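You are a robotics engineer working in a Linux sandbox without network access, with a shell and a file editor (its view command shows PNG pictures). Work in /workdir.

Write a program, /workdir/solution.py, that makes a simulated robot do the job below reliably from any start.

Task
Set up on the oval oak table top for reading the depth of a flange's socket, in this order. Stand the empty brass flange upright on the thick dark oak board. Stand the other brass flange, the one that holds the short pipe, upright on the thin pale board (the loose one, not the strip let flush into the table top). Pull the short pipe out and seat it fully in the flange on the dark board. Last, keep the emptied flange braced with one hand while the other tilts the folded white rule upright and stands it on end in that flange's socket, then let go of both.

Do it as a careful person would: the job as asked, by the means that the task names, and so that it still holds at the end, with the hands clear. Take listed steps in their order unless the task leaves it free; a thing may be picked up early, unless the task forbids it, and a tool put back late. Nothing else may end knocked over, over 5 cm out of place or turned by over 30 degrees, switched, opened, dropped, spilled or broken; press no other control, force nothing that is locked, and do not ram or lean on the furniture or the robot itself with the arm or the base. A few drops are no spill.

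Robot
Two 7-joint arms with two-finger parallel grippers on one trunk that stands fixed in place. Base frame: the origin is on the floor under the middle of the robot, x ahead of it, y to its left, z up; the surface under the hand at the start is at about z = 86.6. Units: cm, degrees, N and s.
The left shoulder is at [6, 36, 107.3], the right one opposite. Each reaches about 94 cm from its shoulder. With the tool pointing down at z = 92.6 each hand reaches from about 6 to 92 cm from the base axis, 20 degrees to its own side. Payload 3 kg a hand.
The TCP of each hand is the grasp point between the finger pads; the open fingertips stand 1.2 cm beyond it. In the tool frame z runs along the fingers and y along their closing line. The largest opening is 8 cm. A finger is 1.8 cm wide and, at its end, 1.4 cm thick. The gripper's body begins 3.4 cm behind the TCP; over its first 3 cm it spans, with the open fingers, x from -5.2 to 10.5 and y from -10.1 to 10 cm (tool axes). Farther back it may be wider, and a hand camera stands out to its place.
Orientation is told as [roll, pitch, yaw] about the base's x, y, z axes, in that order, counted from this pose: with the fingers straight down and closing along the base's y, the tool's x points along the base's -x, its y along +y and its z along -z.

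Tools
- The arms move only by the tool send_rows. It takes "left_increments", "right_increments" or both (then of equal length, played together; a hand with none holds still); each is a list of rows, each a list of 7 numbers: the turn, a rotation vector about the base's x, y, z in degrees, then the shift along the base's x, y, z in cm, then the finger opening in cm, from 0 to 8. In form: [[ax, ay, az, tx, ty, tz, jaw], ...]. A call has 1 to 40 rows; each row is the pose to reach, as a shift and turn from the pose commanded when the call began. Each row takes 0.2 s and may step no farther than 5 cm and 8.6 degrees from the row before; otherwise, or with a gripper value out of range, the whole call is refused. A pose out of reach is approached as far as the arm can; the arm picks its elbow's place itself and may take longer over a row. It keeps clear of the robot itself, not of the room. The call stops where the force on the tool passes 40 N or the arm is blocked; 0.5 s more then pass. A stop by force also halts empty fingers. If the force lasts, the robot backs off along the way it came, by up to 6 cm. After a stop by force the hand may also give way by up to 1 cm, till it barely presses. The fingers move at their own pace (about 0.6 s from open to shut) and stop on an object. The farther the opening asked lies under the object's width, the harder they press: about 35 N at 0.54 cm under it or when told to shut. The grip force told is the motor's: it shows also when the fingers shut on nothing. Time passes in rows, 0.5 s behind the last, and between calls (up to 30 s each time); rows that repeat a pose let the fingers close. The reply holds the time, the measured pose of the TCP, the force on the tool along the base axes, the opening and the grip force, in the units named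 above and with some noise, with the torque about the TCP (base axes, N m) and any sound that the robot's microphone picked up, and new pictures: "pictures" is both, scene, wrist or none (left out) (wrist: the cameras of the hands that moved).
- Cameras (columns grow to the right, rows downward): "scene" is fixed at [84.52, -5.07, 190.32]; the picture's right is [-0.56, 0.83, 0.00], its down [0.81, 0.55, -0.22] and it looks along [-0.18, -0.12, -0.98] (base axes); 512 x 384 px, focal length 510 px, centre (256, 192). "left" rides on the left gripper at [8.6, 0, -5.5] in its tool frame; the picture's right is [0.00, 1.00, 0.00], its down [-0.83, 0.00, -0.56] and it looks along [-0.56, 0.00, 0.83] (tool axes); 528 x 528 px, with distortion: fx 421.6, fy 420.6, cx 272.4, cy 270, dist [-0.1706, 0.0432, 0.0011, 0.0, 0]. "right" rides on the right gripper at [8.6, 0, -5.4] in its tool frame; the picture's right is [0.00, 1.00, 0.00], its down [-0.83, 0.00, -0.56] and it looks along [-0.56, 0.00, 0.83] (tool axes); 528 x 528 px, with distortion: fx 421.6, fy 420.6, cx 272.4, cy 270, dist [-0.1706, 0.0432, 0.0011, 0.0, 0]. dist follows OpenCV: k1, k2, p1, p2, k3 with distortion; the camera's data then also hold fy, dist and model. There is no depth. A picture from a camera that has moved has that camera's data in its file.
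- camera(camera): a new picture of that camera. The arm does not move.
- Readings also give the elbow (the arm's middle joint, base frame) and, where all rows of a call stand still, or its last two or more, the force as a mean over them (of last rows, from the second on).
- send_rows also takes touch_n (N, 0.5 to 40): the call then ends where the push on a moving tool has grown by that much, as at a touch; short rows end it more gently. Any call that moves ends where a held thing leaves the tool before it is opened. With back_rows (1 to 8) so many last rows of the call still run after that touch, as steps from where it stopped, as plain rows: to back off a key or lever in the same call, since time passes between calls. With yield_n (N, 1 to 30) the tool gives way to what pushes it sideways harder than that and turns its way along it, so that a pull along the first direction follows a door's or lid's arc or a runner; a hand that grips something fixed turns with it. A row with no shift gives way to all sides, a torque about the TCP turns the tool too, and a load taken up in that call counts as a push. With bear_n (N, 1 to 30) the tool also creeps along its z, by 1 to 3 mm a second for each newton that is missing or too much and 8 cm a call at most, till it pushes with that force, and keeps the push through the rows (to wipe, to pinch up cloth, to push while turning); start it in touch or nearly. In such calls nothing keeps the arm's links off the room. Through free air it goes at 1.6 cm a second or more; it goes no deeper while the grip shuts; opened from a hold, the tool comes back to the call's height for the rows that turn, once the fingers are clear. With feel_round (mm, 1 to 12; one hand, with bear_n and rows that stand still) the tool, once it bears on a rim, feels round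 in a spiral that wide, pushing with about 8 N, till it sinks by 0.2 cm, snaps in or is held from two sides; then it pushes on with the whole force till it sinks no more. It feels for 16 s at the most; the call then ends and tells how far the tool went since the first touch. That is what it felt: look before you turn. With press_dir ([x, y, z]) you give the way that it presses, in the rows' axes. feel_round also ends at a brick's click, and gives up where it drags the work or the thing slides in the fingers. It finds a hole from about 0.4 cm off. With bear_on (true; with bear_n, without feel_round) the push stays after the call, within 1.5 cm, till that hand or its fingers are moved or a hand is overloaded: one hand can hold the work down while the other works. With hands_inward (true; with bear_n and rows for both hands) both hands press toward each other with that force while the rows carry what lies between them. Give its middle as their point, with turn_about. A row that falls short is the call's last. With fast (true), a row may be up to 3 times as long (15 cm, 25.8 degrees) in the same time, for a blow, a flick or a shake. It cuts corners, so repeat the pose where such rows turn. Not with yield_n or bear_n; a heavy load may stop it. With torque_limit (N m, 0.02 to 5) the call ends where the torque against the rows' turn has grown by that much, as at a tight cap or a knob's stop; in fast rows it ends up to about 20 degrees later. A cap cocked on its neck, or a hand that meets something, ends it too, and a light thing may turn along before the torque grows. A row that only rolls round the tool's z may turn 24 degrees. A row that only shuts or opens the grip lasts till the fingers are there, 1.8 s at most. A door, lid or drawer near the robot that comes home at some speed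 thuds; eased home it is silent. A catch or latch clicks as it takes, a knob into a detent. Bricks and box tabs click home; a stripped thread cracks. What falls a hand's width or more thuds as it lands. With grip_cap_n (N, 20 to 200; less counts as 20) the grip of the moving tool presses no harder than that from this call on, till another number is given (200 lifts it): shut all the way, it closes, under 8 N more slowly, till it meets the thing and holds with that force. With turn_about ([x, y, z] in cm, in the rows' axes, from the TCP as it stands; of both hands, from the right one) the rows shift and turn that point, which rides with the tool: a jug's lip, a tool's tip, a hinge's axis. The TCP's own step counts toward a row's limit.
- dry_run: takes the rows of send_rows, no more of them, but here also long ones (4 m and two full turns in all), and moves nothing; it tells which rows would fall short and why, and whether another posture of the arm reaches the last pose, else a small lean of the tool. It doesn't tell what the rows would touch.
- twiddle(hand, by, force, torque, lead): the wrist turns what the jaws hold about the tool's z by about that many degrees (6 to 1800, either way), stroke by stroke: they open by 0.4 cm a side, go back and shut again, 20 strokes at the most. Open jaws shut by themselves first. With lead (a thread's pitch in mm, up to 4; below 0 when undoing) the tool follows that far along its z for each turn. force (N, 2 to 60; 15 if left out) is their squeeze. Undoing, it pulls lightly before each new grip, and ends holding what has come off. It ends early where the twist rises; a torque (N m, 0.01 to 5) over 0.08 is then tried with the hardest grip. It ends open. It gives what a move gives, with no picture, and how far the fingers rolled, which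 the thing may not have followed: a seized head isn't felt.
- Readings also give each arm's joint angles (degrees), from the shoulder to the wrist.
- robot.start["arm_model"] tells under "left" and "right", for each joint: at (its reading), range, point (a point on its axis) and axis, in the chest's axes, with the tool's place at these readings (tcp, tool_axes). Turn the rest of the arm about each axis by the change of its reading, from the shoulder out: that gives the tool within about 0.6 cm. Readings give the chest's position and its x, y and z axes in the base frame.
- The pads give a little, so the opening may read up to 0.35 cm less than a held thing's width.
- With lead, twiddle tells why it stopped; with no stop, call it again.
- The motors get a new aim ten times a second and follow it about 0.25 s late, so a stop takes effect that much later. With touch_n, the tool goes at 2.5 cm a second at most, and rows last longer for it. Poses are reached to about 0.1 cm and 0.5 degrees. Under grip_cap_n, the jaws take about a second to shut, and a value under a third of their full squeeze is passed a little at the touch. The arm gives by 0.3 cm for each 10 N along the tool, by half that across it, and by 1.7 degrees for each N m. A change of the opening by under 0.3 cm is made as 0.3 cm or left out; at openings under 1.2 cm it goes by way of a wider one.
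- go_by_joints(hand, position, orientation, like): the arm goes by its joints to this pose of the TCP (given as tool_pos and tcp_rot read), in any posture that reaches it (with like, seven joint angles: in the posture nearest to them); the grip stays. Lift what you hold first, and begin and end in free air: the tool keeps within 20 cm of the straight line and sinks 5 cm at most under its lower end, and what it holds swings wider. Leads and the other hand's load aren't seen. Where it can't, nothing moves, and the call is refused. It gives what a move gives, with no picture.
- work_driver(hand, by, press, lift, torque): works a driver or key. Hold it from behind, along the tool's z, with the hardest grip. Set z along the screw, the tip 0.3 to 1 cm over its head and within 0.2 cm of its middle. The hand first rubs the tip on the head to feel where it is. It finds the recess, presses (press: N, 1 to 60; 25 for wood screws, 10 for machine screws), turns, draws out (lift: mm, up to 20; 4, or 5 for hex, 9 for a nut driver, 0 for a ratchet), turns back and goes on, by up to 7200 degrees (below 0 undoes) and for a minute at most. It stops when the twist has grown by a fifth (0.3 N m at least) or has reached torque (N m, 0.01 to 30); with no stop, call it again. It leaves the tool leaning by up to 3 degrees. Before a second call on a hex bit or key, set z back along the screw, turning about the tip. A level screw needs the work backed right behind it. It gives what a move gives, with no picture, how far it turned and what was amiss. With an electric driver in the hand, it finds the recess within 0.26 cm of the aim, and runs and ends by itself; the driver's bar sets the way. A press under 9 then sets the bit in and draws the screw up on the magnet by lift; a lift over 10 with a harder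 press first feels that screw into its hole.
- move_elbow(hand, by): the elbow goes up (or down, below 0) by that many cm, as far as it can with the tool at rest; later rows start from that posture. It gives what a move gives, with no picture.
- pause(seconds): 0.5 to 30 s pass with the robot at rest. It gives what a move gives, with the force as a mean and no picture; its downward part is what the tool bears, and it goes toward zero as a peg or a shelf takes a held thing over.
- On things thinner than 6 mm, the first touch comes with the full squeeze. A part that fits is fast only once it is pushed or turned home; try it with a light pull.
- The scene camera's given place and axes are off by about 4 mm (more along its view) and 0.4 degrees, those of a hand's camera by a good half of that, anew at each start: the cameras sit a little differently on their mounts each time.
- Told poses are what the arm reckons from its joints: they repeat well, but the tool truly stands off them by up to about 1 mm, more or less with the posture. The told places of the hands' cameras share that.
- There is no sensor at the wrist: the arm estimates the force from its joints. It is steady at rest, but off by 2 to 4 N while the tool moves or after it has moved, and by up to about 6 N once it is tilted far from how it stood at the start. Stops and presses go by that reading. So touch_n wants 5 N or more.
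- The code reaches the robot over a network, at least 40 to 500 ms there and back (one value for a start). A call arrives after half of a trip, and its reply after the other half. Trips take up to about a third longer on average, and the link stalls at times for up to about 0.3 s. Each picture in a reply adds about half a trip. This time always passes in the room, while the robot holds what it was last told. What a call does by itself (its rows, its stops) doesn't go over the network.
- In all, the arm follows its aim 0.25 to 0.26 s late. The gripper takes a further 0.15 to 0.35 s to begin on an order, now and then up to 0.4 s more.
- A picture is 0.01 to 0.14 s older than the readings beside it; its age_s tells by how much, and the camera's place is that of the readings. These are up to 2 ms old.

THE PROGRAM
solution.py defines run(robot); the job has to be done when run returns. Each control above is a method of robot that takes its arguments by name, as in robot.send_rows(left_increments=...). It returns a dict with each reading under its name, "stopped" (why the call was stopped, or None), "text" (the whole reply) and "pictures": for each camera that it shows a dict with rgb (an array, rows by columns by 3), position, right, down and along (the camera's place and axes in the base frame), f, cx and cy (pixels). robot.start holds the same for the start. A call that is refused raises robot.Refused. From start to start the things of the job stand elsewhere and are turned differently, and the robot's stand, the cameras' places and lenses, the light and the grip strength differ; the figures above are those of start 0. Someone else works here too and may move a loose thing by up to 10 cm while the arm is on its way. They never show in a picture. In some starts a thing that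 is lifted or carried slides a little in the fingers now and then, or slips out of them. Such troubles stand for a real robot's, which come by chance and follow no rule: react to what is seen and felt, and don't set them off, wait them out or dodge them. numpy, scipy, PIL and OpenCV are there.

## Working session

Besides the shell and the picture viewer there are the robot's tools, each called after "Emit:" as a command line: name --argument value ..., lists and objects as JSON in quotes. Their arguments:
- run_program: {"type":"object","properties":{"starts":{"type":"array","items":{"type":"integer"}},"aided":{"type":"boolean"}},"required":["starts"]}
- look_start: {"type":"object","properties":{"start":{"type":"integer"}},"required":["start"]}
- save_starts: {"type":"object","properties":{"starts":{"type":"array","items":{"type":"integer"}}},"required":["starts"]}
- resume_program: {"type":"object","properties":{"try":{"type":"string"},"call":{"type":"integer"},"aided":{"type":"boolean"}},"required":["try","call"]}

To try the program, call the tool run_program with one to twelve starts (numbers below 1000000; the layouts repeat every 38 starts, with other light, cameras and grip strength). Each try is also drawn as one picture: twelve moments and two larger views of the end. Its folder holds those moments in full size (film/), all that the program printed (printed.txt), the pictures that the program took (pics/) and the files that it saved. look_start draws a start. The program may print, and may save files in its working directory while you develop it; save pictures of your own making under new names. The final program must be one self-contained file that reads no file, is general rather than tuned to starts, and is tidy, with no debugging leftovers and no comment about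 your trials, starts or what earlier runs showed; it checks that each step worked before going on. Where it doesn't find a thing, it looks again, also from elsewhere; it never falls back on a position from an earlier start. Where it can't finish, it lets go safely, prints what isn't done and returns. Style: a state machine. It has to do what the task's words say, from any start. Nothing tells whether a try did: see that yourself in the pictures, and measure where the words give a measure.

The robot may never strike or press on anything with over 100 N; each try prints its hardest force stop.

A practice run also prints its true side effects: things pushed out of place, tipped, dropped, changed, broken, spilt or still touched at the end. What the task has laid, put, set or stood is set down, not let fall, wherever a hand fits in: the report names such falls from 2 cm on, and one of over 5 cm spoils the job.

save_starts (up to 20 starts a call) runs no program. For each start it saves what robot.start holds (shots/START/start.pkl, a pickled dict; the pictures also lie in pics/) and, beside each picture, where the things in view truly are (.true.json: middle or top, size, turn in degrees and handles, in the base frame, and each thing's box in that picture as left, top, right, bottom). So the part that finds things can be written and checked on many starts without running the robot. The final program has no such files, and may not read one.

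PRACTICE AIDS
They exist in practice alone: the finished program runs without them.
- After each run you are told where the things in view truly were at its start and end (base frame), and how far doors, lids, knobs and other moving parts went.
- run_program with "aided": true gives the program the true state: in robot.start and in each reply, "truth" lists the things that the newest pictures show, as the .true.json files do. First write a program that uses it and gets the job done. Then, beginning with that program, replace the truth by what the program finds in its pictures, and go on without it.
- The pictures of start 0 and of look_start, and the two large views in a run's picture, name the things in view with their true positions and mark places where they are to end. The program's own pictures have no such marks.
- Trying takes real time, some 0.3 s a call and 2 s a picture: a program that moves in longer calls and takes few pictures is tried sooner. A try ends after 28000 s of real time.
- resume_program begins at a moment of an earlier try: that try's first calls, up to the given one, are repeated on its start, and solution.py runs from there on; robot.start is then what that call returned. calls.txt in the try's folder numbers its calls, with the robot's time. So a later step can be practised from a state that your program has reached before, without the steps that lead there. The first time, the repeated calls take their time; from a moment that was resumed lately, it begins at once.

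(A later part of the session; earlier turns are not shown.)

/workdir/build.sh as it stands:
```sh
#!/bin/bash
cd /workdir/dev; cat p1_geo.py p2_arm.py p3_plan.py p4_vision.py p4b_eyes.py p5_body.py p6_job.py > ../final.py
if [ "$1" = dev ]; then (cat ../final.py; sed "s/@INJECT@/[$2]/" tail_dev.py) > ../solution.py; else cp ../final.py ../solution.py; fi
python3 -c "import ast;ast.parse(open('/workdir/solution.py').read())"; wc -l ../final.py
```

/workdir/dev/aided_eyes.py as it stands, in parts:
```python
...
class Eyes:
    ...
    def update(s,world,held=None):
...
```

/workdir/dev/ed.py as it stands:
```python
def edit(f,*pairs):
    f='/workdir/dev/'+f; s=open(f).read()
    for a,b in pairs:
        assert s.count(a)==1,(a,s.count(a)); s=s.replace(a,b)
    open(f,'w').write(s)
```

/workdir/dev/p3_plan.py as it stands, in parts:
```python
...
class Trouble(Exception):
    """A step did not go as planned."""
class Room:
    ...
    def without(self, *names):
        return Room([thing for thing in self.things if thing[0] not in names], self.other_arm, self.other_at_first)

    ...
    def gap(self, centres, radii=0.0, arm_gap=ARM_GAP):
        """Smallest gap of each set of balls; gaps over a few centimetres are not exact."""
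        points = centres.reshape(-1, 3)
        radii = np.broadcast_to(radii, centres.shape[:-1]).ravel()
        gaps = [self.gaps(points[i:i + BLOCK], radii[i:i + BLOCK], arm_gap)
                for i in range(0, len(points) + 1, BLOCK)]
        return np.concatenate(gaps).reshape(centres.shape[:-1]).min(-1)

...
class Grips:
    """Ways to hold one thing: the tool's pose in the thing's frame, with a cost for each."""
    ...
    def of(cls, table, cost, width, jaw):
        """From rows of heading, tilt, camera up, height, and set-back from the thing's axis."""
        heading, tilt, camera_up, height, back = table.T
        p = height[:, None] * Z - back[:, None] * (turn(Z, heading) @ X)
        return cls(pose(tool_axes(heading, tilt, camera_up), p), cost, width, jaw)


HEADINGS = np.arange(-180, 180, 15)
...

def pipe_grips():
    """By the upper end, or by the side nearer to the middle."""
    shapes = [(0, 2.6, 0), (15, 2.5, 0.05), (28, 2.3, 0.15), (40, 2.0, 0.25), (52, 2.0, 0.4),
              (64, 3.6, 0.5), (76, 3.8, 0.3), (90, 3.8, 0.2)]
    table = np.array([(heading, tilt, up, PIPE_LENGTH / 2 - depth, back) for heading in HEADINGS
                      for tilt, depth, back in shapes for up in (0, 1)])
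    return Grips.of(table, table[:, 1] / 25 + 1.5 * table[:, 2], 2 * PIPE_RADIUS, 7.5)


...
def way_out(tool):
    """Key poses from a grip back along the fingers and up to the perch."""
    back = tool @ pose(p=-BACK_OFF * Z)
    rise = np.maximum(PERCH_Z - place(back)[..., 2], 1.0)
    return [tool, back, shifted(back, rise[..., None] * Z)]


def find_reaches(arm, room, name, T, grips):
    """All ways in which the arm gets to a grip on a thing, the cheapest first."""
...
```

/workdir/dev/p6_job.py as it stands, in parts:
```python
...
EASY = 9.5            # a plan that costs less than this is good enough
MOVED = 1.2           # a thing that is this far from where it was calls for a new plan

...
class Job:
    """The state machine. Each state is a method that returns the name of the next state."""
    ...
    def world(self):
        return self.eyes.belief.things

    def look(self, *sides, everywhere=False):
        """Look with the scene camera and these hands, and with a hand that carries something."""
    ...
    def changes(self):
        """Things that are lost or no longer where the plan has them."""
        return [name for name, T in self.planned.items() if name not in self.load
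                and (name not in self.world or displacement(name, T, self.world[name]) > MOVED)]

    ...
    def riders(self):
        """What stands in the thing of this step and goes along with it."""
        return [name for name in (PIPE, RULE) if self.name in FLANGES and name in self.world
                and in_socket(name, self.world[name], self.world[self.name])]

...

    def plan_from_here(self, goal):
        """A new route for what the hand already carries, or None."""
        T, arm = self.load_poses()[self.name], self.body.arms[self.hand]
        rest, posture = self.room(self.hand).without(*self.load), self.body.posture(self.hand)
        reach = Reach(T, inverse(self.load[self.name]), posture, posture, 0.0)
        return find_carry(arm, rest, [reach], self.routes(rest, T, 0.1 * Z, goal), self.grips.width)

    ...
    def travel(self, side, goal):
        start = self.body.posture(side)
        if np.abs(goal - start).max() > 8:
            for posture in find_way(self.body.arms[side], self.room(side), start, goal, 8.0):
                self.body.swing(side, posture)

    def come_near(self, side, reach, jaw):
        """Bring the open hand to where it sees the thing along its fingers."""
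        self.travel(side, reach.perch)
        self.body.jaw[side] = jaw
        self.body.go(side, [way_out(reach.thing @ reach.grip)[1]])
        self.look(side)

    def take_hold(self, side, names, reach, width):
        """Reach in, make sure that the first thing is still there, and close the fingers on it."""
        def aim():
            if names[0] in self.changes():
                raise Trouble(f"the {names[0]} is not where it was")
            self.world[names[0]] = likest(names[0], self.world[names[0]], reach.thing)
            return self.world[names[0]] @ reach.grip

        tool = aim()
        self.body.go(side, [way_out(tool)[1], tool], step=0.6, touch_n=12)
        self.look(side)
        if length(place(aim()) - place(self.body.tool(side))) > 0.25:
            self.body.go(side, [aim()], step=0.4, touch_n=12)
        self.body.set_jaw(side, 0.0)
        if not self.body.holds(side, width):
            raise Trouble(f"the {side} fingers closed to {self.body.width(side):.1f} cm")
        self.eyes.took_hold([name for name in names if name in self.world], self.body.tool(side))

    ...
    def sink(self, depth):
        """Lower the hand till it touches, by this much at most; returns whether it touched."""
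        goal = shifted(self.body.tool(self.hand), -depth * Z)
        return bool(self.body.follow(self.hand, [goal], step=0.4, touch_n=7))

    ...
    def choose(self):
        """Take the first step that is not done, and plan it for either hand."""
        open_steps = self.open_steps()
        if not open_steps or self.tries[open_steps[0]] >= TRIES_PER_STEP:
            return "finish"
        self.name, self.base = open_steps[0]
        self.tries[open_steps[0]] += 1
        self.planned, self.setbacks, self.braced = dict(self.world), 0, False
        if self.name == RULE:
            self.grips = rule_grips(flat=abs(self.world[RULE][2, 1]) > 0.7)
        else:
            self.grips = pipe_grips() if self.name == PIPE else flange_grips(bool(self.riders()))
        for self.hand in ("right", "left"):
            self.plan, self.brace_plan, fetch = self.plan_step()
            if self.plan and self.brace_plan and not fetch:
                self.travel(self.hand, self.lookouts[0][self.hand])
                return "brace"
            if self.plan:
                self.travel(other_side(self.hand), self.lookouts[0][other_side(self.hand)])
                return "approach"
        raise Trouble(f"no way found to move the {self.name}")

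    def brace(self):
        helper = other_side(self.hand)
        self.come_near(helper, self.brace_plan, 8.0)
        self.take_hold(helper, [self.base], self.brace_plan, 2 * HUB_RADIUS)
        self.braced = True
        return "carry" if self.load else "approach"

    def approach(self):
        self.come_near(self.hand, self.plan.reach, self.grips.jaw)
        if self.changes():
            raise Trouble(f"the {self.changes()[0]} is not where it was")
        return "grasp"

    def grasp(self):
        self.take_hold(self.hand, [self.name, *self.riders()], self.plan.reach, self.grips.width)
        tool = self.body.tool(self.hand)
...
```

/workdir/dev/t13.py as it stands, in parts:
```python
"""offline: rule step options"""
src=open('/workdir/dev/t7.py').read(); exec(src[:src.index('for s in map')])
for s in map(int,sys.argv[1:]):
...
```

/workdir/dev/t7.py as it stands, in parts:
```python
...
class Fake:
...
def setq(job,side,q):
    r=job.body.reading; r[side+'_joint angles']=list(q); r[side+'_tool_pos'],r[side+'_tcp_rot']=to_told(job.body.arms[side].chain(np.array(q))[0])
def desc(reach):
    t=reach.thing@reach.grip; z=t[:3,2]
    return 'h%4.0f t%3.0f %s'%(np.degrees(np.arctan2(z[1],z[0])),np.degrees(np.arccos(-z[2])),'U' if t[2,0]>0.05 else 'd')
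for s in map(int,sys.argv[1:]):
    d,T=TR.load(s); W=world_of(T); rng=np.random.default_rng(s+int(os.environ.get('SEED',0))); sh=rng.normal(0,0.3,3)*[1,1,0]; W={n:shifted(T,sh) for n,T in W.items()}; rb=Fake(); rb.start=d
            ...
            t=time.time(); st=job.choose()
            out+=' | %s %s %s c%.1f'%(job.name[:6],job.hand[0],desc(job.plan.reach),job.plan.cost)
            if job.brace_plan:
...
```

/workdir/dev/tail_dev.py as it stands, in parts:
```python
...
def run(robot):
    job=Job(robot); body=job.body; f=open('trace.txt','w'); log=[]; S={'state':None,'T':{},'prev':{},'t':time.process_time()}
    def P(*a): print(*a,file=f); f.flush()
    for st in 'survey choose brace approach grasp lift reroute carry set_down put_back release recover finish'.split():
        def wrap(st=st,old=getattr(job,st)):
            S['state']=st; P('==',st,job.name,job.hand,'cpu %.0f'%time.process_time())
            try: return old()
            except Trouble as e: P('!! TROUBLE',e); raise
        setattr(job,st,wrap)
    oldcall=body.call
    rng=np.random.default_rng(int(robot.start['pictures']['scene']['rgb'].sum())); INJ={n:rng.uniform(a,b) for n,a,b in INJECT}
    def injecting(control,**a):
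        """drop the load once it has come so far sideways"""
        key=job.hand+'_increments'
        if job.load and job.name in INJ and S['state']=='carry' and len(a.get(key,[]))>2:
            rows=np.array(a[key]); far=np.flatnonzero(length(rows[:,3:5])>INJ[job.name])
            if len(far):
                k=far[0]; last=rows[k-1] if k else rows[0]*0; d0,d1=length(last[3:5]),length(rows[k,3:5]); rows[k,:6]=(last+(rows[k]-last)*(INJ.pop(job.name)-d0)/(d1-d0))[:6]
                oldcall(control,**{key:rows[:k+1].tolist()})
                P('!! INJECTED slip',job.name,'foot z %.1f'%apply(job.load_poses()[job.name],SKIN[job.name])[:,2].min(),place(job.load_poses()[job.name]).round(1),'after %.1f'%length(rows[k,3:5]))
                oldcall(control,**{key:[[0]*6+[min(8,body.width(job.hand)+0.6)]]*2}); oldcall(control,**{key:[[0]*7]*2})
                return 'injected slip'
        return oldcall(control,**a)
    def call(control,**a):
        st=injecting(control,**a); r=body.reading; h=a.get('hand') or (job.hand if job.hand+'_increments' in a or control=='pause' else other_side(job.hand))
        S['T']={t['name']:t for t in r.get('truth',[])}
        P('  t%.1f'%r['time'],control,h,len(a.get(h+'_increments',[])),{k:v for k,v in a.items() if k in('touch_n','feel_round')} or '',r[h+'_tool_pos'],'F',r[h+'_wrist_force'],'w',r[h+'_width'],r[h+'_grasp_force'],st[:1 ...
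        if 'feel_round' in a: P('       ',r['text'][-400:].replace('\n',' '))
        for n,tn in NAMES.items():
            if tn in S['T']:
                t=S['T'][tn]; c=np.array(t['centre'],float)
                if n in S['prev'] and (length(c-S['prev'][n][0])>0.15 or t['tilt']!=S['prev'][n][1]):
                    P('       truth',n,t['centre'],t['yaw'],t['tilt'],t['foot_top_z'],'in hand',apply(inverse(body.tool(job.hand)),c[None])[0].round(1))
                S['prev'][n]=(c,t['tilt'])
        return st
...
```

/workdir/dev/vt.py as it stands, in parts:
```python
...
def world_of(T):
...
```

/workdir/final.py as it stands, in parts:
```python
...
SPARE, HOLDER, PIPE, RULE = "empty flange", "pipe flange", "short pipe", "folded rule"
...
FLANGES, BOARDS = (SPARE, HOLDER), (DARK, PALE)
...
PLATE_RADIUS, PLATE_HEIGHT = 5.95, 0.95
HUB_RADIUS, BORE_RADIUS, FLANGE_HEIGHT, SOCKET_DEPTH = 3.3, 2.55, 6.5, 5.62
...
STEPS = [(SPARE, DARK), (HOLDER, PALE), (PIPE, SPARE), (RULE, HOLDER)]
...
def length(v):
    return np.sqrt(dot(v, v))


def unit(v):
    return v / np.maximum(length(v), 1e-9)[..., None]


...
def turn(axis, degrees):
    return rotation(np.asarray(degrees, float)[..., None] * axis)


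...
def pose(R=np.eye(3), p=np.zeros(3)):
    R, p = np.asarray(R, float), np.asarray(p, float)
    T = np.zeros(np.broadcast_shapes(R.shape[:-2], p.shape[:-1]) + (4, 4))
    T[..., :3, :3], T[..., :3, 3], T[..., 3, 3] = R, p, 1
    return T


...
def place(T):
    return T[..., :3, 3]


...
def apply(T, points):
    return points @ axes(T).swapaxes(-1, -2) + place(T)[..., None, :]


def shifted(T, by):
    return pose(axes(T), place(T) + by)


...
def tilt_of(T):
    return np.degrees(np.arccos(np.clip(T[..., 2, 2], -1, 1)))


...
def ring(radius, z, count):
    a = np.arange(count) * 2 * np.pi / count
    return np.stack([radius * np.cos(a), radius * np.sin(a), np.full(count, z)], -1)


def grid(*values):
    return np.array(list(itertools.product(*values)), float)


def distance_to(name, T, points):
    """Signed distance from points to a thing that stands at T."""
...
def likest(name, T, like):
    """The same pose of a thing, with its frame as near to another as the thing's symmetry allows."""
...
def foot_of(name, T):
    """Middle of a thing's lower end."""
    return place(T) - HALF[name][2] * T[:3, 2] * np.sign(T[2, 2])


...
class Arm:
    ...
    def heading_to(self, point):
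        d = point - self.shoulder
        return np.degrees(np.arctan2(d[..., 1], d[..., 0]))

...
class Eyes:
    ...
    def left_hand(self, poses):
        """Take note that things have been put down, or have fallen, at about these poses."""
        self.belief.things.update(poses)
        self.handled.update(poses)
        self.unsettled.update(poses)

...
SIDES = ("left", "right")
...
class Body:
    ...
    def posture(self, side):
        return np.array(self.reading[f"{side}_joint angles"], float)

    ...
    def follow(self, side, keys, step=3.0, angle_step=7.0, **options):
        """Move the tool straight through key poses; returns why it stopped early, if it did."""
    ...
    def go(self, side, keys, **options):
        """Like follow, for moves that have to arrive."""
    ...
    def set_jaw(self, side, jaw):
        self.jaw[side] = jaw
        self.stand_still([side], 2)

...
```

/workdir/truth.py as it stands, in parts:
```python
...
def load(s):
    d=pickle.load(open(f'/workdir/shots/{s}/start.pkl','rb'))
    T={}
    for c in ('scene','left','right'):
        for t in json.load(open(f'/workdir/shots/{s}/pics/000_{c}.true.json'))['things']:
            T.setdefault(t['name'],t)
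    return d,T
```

Emit:
run_program --starts '[24,26,27,28,29,30]' --aided true

```text
start 24: the program ran to its end; ended at 302 s after 114 calls; force stops 0; side effects: pipe stub on the floor; picture: runs/013_start24/film.png
truly, at the start (base frame, cm): spare flange middle [87.8, -26.1, 93.6], turned -128.0 degrees; dark oak sample middle [73.1, -42.2, 92.3], turned 129.0 degrees; pipe flange middle [84.0, -3.5, 93.6], turned -105.0 degrees; thin test board middle [60.8, -8.5, 91.0], turned -45.0 degrees; short pipe middle [84.0, -3.5, 97.1], turned -125.0 degrees; spare flange socket top [87.8, -26.1, 91.2], turned -140.0 degrees; folding rule middle [59.8, -23.3, 92.1], turned -27.0 degrees; flange socket top [84.0, -3.5, 91.3], turned -135.0 degrees; wireless charger middle [71.7, 8.4, 88.5], turned -143.0 degrees; foam mounting pad middle [71.6, 8.5, 87.2], turned -143.0 degrees
truly, at the end (base frame, cm): spare flange middle [73.1, -42.3, 97.4], turned -115.0 degrees; dark oak sample middle [73.0, -42.2, 92.3], turned 129.0 degrees; pipe flange middle [60.8, -8.5, 94.8], turned -106.0 degrees; thin test board middle [60.8, -8.5, 91.0], turned -45.0 degrees; spare flange socket top [73.1, -42.3, 95.0], turned -127.0 degrees; folding rule middle [59.7, -23.6, 92.1], turned -28.0 degrees; flange socket top [60.8, -8.5, 92.5], turned -136.0 degrees; paint brush middle [55.5, 43.5, 86.8], turned 45.0 degrees; wireless charger middle [71.7, 8.4, 88.5], turned -143.0 degrees; foam mounting pad middle [71.6, 8.5, 87.2], turned -143.0 degrees; felt waxing block middle [50.2, 50.2, 87.8], turned -141.0 degrees
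carry: the right hand injected slip
carry: the right hand injected slip
carry: the right hand injected slip
Not done: the short pipe is not seen standing in the empty flange.
Not done: the folded rule is not seen standing in the pipe flange.
cpu 54 s, 240 MB, 25 looks

start 26: the program ran to its end; ended at 377 s after 161 calls; force stops 0; side effects: none; picture: runs/013_start26/film.png
truly, at the start (base frame, cm): spare flange middle [64.4, -31.7, 93.6], turned -123.0 degrees; dark oak sample middle [84.0, -35.3, 92.3], turned -43.0 degrees; pipe flange middle [84.0, -3.5, 93.6], turned -105.0 degrees; thin test board middle [60.8, -8.5, 91.0], turned -45.0 degrees; short pipe middle [84.0, -3.5, 97.1], turned -125.0 degrees; spare flange socket top [64.4, -31.7, 91.2], turned -135.0 degrees; folding rule middle [60.3, -22.1, 92.1], turned -135.0 degrees; flange socket top [84.0, -3.5, 91.3], turned -135.0 degrees; wireless charger middle [71.7, 8.4, 88.5], turned -143.0 degrees; foam mounting pad middle [71.6, 8.5, 87.2], turned -143.0 degrees; plywood cover plate middle [86.3, 6.4, 90.1], turned -143.0 degrees
truly, at the end (base frame, cm): spare flange middle [84.3, -35.4, 97.4], turned -125.0 degrees; dark oak sample middle [84.0, -35.3, 92.3], turned -43.0 degrees; pipe flange middle [60.8, -8.5, 94.8], turned -103.0 degrees; thin test board middle [60.8, -8.5, 91.0], turned -45.0 degrees; short pipe middle [84.3, -35.5, 100.9], turned -171.0 degrees; spare flange socket top [84.3, -35.4, 95.0], turned -137.0 degrees; folding rule middle [60.9, -8.5, 104.2], turned -149.0 degrees; flange socket top [60.8, -8.5, 92.5], turned -132.0 degrees; paint brush middle [55.5, 43.5, 86.8], turned 45.0 degrees; wireless charger middle [71.7, 8.4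, 88.5], turned -143.0 degrees; foam mounting pad middle [71.6, 8.5, 87.2], turned -143.0 degrees
carry: the right hand injected slip
carry: the right hand injected slip
carry: the right hand injected slip
All four steps are done.
cpu 62 s, 244 MB, 38 looks

start 27: the program ran to its end; ended at 401 s after 169 calls; force stops 0; side effects: none; picture: runs/013_start27/film.png
truly, at the start (base frame, cm): spare flange middle [76.4, -22.6, 93.6], turned -135.0 degrees; dark oak sample middle [86.8, -38.7, 92.3], turned -134.0 degrees; pipe flange middle [87.6, -7.0, 93.6], turned -105.0 degrees; thin test board middle [64.3, -12.0, 91.0], turned -45.0 degrees; short pipe middle [87.6, -7.0, 97.1], turned -125.0 degrees; spare flange socket top [76.4, -22.6, 91.2], turned -147.0 degrees; folding rule middle [62.7, -30.2, 92.1], turned 175.0 degrees; flange socket top [87.6, -7.0, 91.3], turned -135.0 degrees; wireless charger middle [75.3, 4.9, 88.5], turned -143.0 degrees; foam mounting pad middle [75.2, 5.0, 87.2], turned -143.0 degrees; plywood cover plate middle [89.9, 2.8, 90.1], turned -143.0 degrees
truly, at the end (base frame, cm): spare flange middle [86.8, -38.6, 97.4], turned -141.0 degrees; dark oak sample middle [86.8, -38.7, 92.3], turned -134.0 degrees; pipe flange middle [64.3, -12.0, 94.8], turned -89.0 degrees; thin test board middle [64.4, -12.0, 91.0], turned -45.0 degrees; short pipe middle [86.8, -38.6, 100.9], turned -85.0 degrees; spare flange socket top [86.8, -38.6, 95.0], turned -153.0 degrees; folding rule middle [64.3, -12.1, 104.2], turned -57.0 degrees; flange socket top [64.3, -12.0, 92.5], turned -119.0 degrees
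carry: the right hand injected slip
carry: the right hand injected slip
carry: the right hand injected slip
All four steps are done.
cpu 66 s, 277 MB, 39 looks

start 28: the program ran to its end; ended at 328 s after 140 calls; force stops 0; side effects: none; picture: runs/013_start28/film.png
truly, at the start (base frame, cm): spare flange middle [77.2, -36.8, 93.6], turned -138.0 degrees; dark oak sample middle [93.4, -25.4, 92.3], turned -32.0 degrees; pipe flange middle [87.5, 0.0, 93.6], turned -105.0 degrees; thin test board middle [64.3, -4.9, 91.0], turned -45.0 degrees; short pipe middle [87.5, 0.0, 97.1], turned -125.0 degrees; spare flange socket top [77.2, -36.8, 91.2], turned -150.0 degrees; folding rule middle [60.4, -17.9, 92.1], turned 168.0 degrees; flange socket top [87.5, 0.0, 91.3], turned -135.0 degrees
truly, at the end (base frame, cm): spare flange middle [93.6, -25.4, 97.4], turned -151.0 degrees; dark oak sample middle [93.4, -25.4, 92.3], turned -32.0 degrees; pipe flange middle [64.3, -5.1, 94.8], turned -100.0 degrees; thin test board middle [64.3, -5.0, 91.0], turned -45.0 degrees; short pipe middle [33.6, 1.8, 88.4], turned -156.0 degrees; spare flange socket top [93.6, -25.4, 95.0], turned -163.0 degrees; folding rule middle [60.4, -17.9, 92.1], turned 168.0 degrees; flange socket top [64.3, -5.1, 92.5], turned -130.0 degrees; wireless charger middle [75.3, 12.0, 88.5], turned -143.0 degrees; foam mounting pad middle [75.2, 12.0, 87.2], turned -143.0 degrees; paint brush middle [59.0, 47.0, 86.8], turned 45.0 degrees
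carry: the right hand injected slip
approach: the empty flange is not where it was
carry: the right hand injected slip
carry: the right hand injected slip
Not done: the short pipe is not seen standing in the empty flange.
Not done: the folded rule is not seen standing in the pipe flange.
cpu 64 s, 262 MB, 29 looks

start 29: the program ran to its end; ended at 267 s after 114 calls; force stops 0; side effects: pipe stub on the floor; picture: runs/013_start29/film.png
truly, at the start (base frame, cm): spare flange middle [81.2, -25.9, 93.6], turned -32.0 degrees; dark oak sample middle [72.8, -43.8, 92.3], turned 23.0 degrees; pipe flange middle [84.0, -3.5, 93.6], turned -105.0 degrees; thin test board middle [60.8, -8.5, 91.0], turned -45.0 degrees; short pipe middle [84.0, -3.5, 97.1], turned -125.0 degrees; spare flange socket top [81.2, -25.9, 91.2], turned -44.0 degrees; folding rule middle [57.0, -21.8, 92.1], turned -41.0 degrees; flange socket top [84.0, -3.5, 91.3], turned -135.0 degrees; wireless charger middle [71.7, 8.4, 88.5], turned -143.0 degrees; foam mounting pad middle [71.6, 8.5, 87.2], turned -143.0 degrees; plywood cover plate middle [86.3, 6.4, 90.1], turned -143.0 degrees; paint brush middle [55.5, 43.5, 86.8], turned 45.0 degrees
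truly, at the end (base frame, cm): spare flange middle [72.9, -43.9, 97.4], turned -11.0 degrees; dark oak sample middle [72.8, -43.9, 92.3], turned 23.0 degrees; pipe flange middle [60.8, -8.6, 94.8], turned -94.0 degrees; thin test board middle [60.8, -8.5, 91.0], turned -45.0 degrees; spare flange socket top [72.9, -43.9, 95.0], turned -23.0 degrees; folding rule middle [57.0, -21.8, 92.1], turned -41.0 degrees; flange socket top [60.8, -8.6, 92.5], turned -124.0 degrees; paint brush middle [55.5, 43.5, 86.8], turned 45.0 degrees; wireless charger middle [71.7, 8.4, 88.5], turned -143.0 degrees; foam mounting pad middle [71.6, 8.5, 87.2], turned -143.0 degrees
carry: the right hand injected slip
carry: the right hand injected slip
carry: the right hand injected slip
Not done: the short pipe is not seen standing in the empty flange.
Not done: the folded rule is not seen standing in the pipe flange.
cpu 53 s, 253 MB, 25 looks

start 30: the program ran to its end; ended at 370 s after 164 calls; force stops 0; side effects: none; picture: runs/013_start30/film.png
truly, at the start (base frame, cm): spare flange middle [76.4, -15.6, 93.6], turned -135.0 degrees; dark oak sample middle [92.3, -28.7, 92.3], turned -134.0 degrees; pipe flange middle [87.5, 0.0, 93.6], turned -105.0 degrees; thin test board middle [64.3, -4.9, 91.0], turned -45.0 degrees; short pipe middle [87.5, 0.0, 97.1], turned -125.0 degrees; spare flange socket top [76.4, -15.6, 91.2], turned -147.0 degrees; folding rule middle [60.6, -18.1, 92.1], turned 116.0 degrees; flange socket top [87.5, 0.0, 91.3], turned -135.0 degrees; wireless charger middle [75.3, 12.0, 88.5], turned -143.0 degrees; foam mounting pad middle [75.2, 12.0, 87.2], turned -143.0 degrees
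truly, at the end (base frame, cm): spare flange middle [92.4, -28.7, 97.4], turned -141.0 degrees; dark oak sample middle [92.4, -28.7, 92.3], turned -133.0 degrees; pipe flange middle [64.1, -4.9, 94.8], turned -106.0 degrees; thin test board middle [64.3, -4.9, 91.0], turned -45.0 degrees; short pipe middle [92.5, -28.7, 100.9], turned -134.0 degrees; spare flange socket top [92.4, -28.7, 95.0], turned -153.0 degrees; folding rule middle [64.2, -4.9, 104.2], turned -157.0 degrees; flange socket top [64.1, -4.9, 92.5], turned -136.0 degrees; wireless charger middle [75.3, 12.0, 88.5], turned -143.0 degrees; foam mounting pad middle [75.2, 12.0, 87.2], turned -143.0 degrees; paint brush middle [59.0, 47.0, 86.8], turned 45.0 degrees
carry: the right hand injected slip
carry: the right hand injected slip
carry: the right hand injected slip
All four steps are done.
cpu 53 s, 285 MB, 38 looks
```

```bash
cd /workdir; for r in 24 26 27 28 29 30; do echo "## $r"; grep -A4 "INJECTED" runs/013_start$r/trace.txt | grep "INJ\|truth" | sed 's/in hand.*//; s/!! INJECTED slip//' | cut -c1-100; grep "\*\*\*\|LOST" runs/013_start$r/trace.txt | sed 's/|[^*|]*|/|/g' | cut -c1-150 | head -3; done
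```

```text
## 24
 empty flange foot z 96.8 [ 81.4 -33.3 100. ] after 9.7
       truth empty flange [83.7, -33.0, 95.9] -112.0 25 [89.5, 102.2] 
 pipe flange foot z 94.1 [73.4 -5.8 97.3] after 11.0
       truth pipe flange [73.9, -5.2, 93.6] -106.0 0 [90.4, 96.9] 
       truth short pipe [73.9, -5.1, 97.2] -128.0 0 [91.3, 103.0] 
 short pipe foot z 103.0 [ 62.1 -11.5 108.8] after 3.3
       truth short pipe [129.3, 7.4, 68.7] 42.0 56 [62.8, 74.7] 
       truth folded rule [59.7, -23.6, 92.1] -28.0 0 [90.4, 93.8] 
     look 9 ['s', 'r']  | hold 18/18 e0.14 | tube 14/14 e0.15 | rule 22/27 e1.75 ***
     look 10 ['s', 'r']  | hold 38/40 e0.11 (0.07 -0.02 -0.08 tilt 0.1/0) | tube 34/34 e0.11 | rule 5/7 e1.80 ***
     look 11 ['s', 'r']  | hold 9/10 e0.12 (0.07 -0.03 -0.09 tilt 0.1/0) | tube 16/16 e0.11 | rule 19/23 e1.80 ***
## 26
 empty flange foot z 96.7 [ 72.2 -32.9 100. ] after 7.9
       truth empty flange [70.5, -30.8, 95.5] -127.0 20 [90.2, 100.8] 
 pipe flange foot z 94.1 [75.5 -4.1 97.4] after 8.4
       truth pipe flange [75.6, -4.0, 93.6] -105.0 0 [90.4, 96.9] 
       truth short pipe [75.6, -4.1, 97.1] -125.0 0 [91.3, 103.0] 
 short pipe foot z 103.2 [ 62.6 -10.8 109.1] after 2.9
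       truth short pipe [78.0, -25.0, 94.9] -159.0 113 [89.5, 100.3] 
## 27
 empty flange foot z 96.8 [ 79.  -26.5 100. ] after 4.4
       truth empty flange [77.9, -24.1, 95.4] -140.0 19 [90.2, 100.6] 
 pipe flange foot z 94.2 [74.1 -9.9 97.5] after 13.6
       truth pipe flange [76.4, -7.9, 93.7] -104.0 0 [90.4, 96.9] 
       truth short pipe [76.5, -7.8, 97.2] -127.0 0 [91.3, 103.0] 
 short pipe foot z 103.1 [ 66.3 -14.6 108.9] after 3.2
       truth short pipe [71.5, -20.5, 93.9] -144.0 101 [89.6, 98.1] 
     look 22 ['s', 'r', 'l']  | hold 56/65 e0.21 | tube 6/48 e17.00 *** (-5.16 5.97 15.06 tilt 0.3/101) | rule 81/87 e0.31
## 28
 empty flange foot z 96.8 [ 82.9 -33.3 100.1] after 6.6
       truth empty flange [81.7, -35.1, 95.8] -122.0 24 [90.4, 101.2] 
 pipe flange foot z 94.0 [76.  -2.4 97.3] after 11.8
       truth pipe flange [76.8, -1.8, 94.2] -104.0 6 [90.2, 98.3] 
       truth short pipe [77.1, -1.4, 97.7] -123.0 6 [91.6, 103.8] 
 short pipe foot z 103.3 [ 65.1  -5.7 109.1] after 1.0
       truth short pipe [35.0, 2.4, 88.4] -156.0 90 [85.2, 91.7] 
     look 26 ['s', 'r', 'l']  | hold 64/66 e0.15 | tube 8/42 e38.43 *** (31.53 -7.46 20.66 tilt 0.8/90) | rule 77/82 e0.20
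     look 27 ['s', 'r', 'l']  | hold 42/48 e0.20 | tube 6/43 e38.40 *** (31.54 -7.43 20.61 tilt 0.8/90) | rule 64/67 e0.22
     look 28 ['s', 'r', 'l']  | hold 58/62 e0.16 | tube 6/38 e38.41 *** (31.50 -7.46 20.66 tilt 0.8/90) | rule 59/64 e0.21
## 29
 empty flange foot z 96.7 [ 79.  -30.3 100. ] after 5.0
       truth empty flange [80.4, -27.2, 93.6] -11.0 0 [90.4, 96.9] 
 pipe flange foot z 94.1 [68.4 -6.6 97.4] after 15.8
       truth pipe flange [71.5, -6.2, 94.3] -99.0 7 [90.1, 98.6] 
       truth short pipe [72.0, -5.9, 97.8] -102.0 7 [91.6, 104.0] 
 short pipe foot z 102.9 [ 61.3  -9.2 108.8] after 0.9
       truth short pipe [21.4, -19.7, 25.1] 93.0 98 [21.1, 29.2] 
## 30
 empty flange foot z 96.7 [ 81.5 -20.  100. ] after 6.9
       truth empty flange [79.9, -18.2, 95.4] -141.0 19 [90.1, 100.7] 
 pipe flange foot z 94.0 [78.  -1.9 97.3] after 9.3
       truth pipe flange [78.7, -2.1, 93.6] -105.0 0 [90.4, 96.9] 
       truth short pipe [78.7, -2.1, 97.1] -125.0 0 [91.3, 103.0] 
 short pipe foot z 103.3 [ 64.5  -5.3 109.2] after 0.4
       truth short pipe [62.4, -4.0, 102.7] -120.0 26 [96.4, 109.0] 
```

```bash
cd /workdir; cat > dev/t14.py <<'E'
"""offline: step 1 with the spare flange displaced"""
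src=open('/workdir/dev/t7.py').read(); exec(src[:src.index('for s in map')])
n=ok=0
for s in map(int,sys.argv[1:]):
    d,T=TR.load(s); W=world_of(T); rb=Fake(); rb.start=d; rng=np.random.default_rng(s)
    job=Job(rb); job.world.update(W); job.inland=np.linspace(*[foot_of(n,W[n]) for n in FLANGES],7); job.body.swing=lambda side,q:setq(job,side,q)
    for side in SIDES: job.travel(side,job.lookouts[0][side])
    k=0
    while k<8:
        M=shifted(W[SPARE],rng.uniform(4,10)*turn(Z,rng.uniform(0,360))@X)
        gaps={o:distance_to(o,W[o],apply(M,ring(PLATE_RADIUS,-2.8,60))).min() for o in W if o!=SPARE}
        if min(gaps.values())<0.1: continue
        k+=1; n+=1; job.world[SPARE]=M; job.tries[STEPS[0]]=0
        try: job.choose(); job.travel(job.hand,job.plan.reach.perch); ok+=1; r=job.plan.cost>7 and '%s %s c%.1f'%(job.hand,desc(job.plan.reach),job.plan.cost)
        except Trouble as e: r='FAIL %s'%e
        if r: print(s,place(M)[:2],'d%.1f'%length((place(M)-job.body.arms['right'].shoulder)[:2]),{o:round(float(g),1) for o,g in gaps.items() if g<3},r,flush=True)
        for side in SIDES: setq(job,side,job.lookouts[0][side])
print(ok,n)
E
export OMP_NUM_THREADS=1 OPENBLAS_NUM_THREADS=1; (python3 dev/t14.py $(seq 0 2 37) > /tmp/a.txt & python3 dev/t14.py $(seq 1 2 37) > /tmp/b.txt; wait); cat /tmp/a.txt /tmp/b.txt | sort -n
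```

```text
4 [ 95.79 -30.59] d90.0 {} right h -45 t 66 U c10.0
4 [ 98.22 -16.36] d94.3 {} FAIL no way found to move the empty flange
4 [102.81 -19.41] d98.2 {} FAIL no way found to move the empty flange
13 [ 96.85 -36.05] d90.8 {} right h -30 t 66 U c7.6
13 [ 98.88 -28.67] d93.2 {} FAIL no way found to move the empty flange
13 [100.62 -29.7 ] d94.8 {} FAIL no way found to move the empty flange
21 [ 97.84 -26.59] d92.3 {} FAIL no way found to move the empty flange
21 [ 98.2  -22.21] d93.2 {} FAIL no way found to move the empty flange
21 [ 98.93 -27.54] d93.3 {} FAIL no way found to move the empty flange
24 [ 97.28 -24.23] d92.1 {} FAIL no way found to move the empty flange
25 [ 77.8  -11.84] d75.8 {'pale board': 0.5} right h  90 t 66 U c7.3
147 152
149 152
```

```bash
cd /workdir; cp -r dev /tmp/dev_bak3; python3 - <<'E'
exec(open('/workdir/dev/ed.py').read())
edit('p3_plan.py',('''def pipe_grips():''','''def plate_touches():
    """Shut fingertips just over the plate, which they reach where the hub is too far away."""
    table = grid(HEADINGS, (33, 40, 47, 54), (0, 1), (PLATE_HEIGHT - FLANGE_HEIGHT / 2 + 2.0,), (5.3,))
    return Grips.of(table, table[:, 1] / 30, 0.0, 0.0)


def pipe_grips():'''))
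edit('p6_job.py',
('''                return "approach"
        raise Trouble(f"no way found to move the {self.name}")
''','''                return "approach"
        if self.name in FLANGES and tilt_of(self.world[self.name]) < 3:
            return "draw_near"
        raise Trouble(f"no way found to move the {self.name}")

    def draw_near(self):
        """Slide a flange that is out of reach toward the robot, with the fingertips on its plate."""
        self.hand = "right"
        reach, pull = self.plan_pull()
        self.come_near(self.hand, reach, 0.0)
        self.reach_in(self.hand, self.name, reach)
        if not self.sink(1.5):
            raise Trouble(f"the fingers missed the plate of the {self.name}")
        self.body.follow(self.hand, [shifted(self.body.tool(self.hand), pull)], step=0.25,
                         bear_n=18, press_dir=[0, 0, -1])
        self.eyes.left_hand({name: shifted(self.world[name], pull) for name in (self.name, *self.riders())})
        return "recover"
'''),
('''    def plan_from_here(self''','''    def plan_pull(self):
        """A touch on the flange's plate, and a short free way along which to draw it."""
        T, arm = self.world[self.name], self.body.arms[self.hand]
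        room, touches = self.room(self.hand).without(*self.riders()), plate_touches()
        reaches = find_reaches(arm, room, self.name, T, touches)
        for aside in (0, 25, -25, 50, -50):
            pull = -PULL * turn(Z, arm.heading_to(place(T)) + aside) @ X
            plate = apply(shifted(T, pull), ring(PLATE_RADIUS, 0, 24) * [1, 1, 0] - 2.4 * Z)
            ends = find_reaches(arm, room, self.name, shifted(T, pull), touches)
            for reach in reaches if room.without(self.name).gap(plate) > 0.6 else ():
                if any(np.allclose(reach.grip, end.grip) for end in ends):
                    return reach, pull
        raise Trouble(f"no way found to move the {self.name}")

    def plan_from_here(self'''),
('''MOVED = 1.2 ''','''PULL = 4.0            # a flange that is out of reach is drawn nearer by this much at a time
MOVED = 1.2 '''))
s=open('/workdir/dev/p6_job.py').read()
i=s.index('    def take_hold(self'); j=s.index('        self.body.set_jaw(side, 0.0)')
edit('p6_job.py',(s[i:j],'''    def reach_in(self, side, name, reach):
        """Bring the fingers to a thing, and make sure that it is still there."""
        def aim():
            if name in self.changes():
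                raise Trouble(f"the {name} is not where it was")
            self.world[name] = likest(name, self.world[name], reach.thing)
            return self.world[name] @ reach.grip

        tool = aim()
        self.body.go(side, [way_out(tool)[1], tool], step=0.6, touch_n=12)
        self.look(side)
        if length(place(aim()) - place(self.body.tool(side))) > 0.25:
            self.body.go(side, [aim()], step=0.4, touch_n=12)

    def take_hold(self, side, names, reach, width):
        """Close the fingers on the first of these things; the others stand in it."""
        self.reach_in(side, names[0], reach)
'''))
edit('tail_dev.py',("'survey choose brace","'survey choose draw_near brace"),("k in('touch_n','feel_round')","k in('touch_n','feel_round','bear_n')"))
E
cat > /tmp/t.py <<'E'
src=open('/workdir/dev/t7.py').read(); exec(src[:src.index('for s in map')])
for s in (4,13):
    d,T=TR.load(s); W=world_of(T); rb=Fake(); rb.start=d
    job=Job(rb); job.world.update(W); job.name,job.base=STEPS[0]; sh=job.body.arms['right'].shoulder
    for D in (92,94,95,96,97,98):
        p=sh+D*unit((place(W[SPARE])-sh)*[1,1,0]); p[2]=W[SPARE][2,3]; job.world[SPARE]=pose(p=p)
        try: r,pull=job.plan_pull(); print(s,D,desc(r),'%.1f'%r.cost,pull,r.posture.round(0))
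        except Trouble as e: print(s,D,e)
E
python3 /tmp/t.py
```

```text
4 92 h -15 t 33 U 1.1 [-3.96 -0.53  0.  ] [   9.   59.    2.   57.  -26.   36. -138.]
4 94 h   0 t 33 U 1.2 [-3.96 -0.53  0.  ] [  -3.   65.   22.   50.  -35.   37. -156.]
4 95 h   0 t 40 U 1.6 [-3.96 -0.53  0.  ] [  -7.   68.   30.   51.  -52.   31. -147.]
4 96 h   0 t 40 U 2.6 [-3.96 -0.53  0.  ] [  -5.   72.   31.   43.  -51.   34. -151.]
4 97 no way found to move the empty flange
4 98 no way found to move the empty flange
13 92 h -15 t 33 U 1.1 [-3.99 -0.34  0.  ] [   4.   58.    5.   59.  -28.   35. -141.]
13 94 h   0 t 33 U 1.3 [-3.99 -0.34  0.  ] [  -7.   65.   24.   51.  -35.   36. -160.]
13 95 h   0 t 40 U 1.6 [-3.99 -0.34  0.  ] [ -11.   68.   32.   51.  -52.   30. -151.]
13 96 h   0 t 47 U 1.9 [-3.99 -0.34  0.  ] [  -9.   69.   25.   50.  -53.   21. -147.]
13 97 no way found to move the empty flange
13 98 no way found to move the empty flange
```

```bash
cd /workdir; cat build.sh; wc -l dev/p*.py; ./build.sh dev; ls
```

```text
#!/bin/bash
cd /workdir/dev; cat p1_geo.py p2_arm.py p3_plan.py p4_vision.py p4b_eyes.py p5_body.py p6_job.py > ../final.py
if [ "$1" = dev ]; then (cat ../final.py; sed "s/@INJECT@/[$2]/" tail_dev.py) > ../solution.py; else cp ../final.py ../solution.py; fi
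python3 -c "import ast;ast.parse(open('/workdir/solution.py').read())"; wc -l ../final.py
  242 dev/p1_geo.py
  132 dev/p2_arm.py
  286 dev/p3_plan.py
  196 dev/p4_vision.py
  448 dev/p4b_eyes.py
   94 dev/p5_body.py
  444 dev/p6_job.py
 1842 total
1842 ../final.py
build.sh
dev
final.py
montage.py
pics
runs
shots
solution.py
start0
truth.py
view
```

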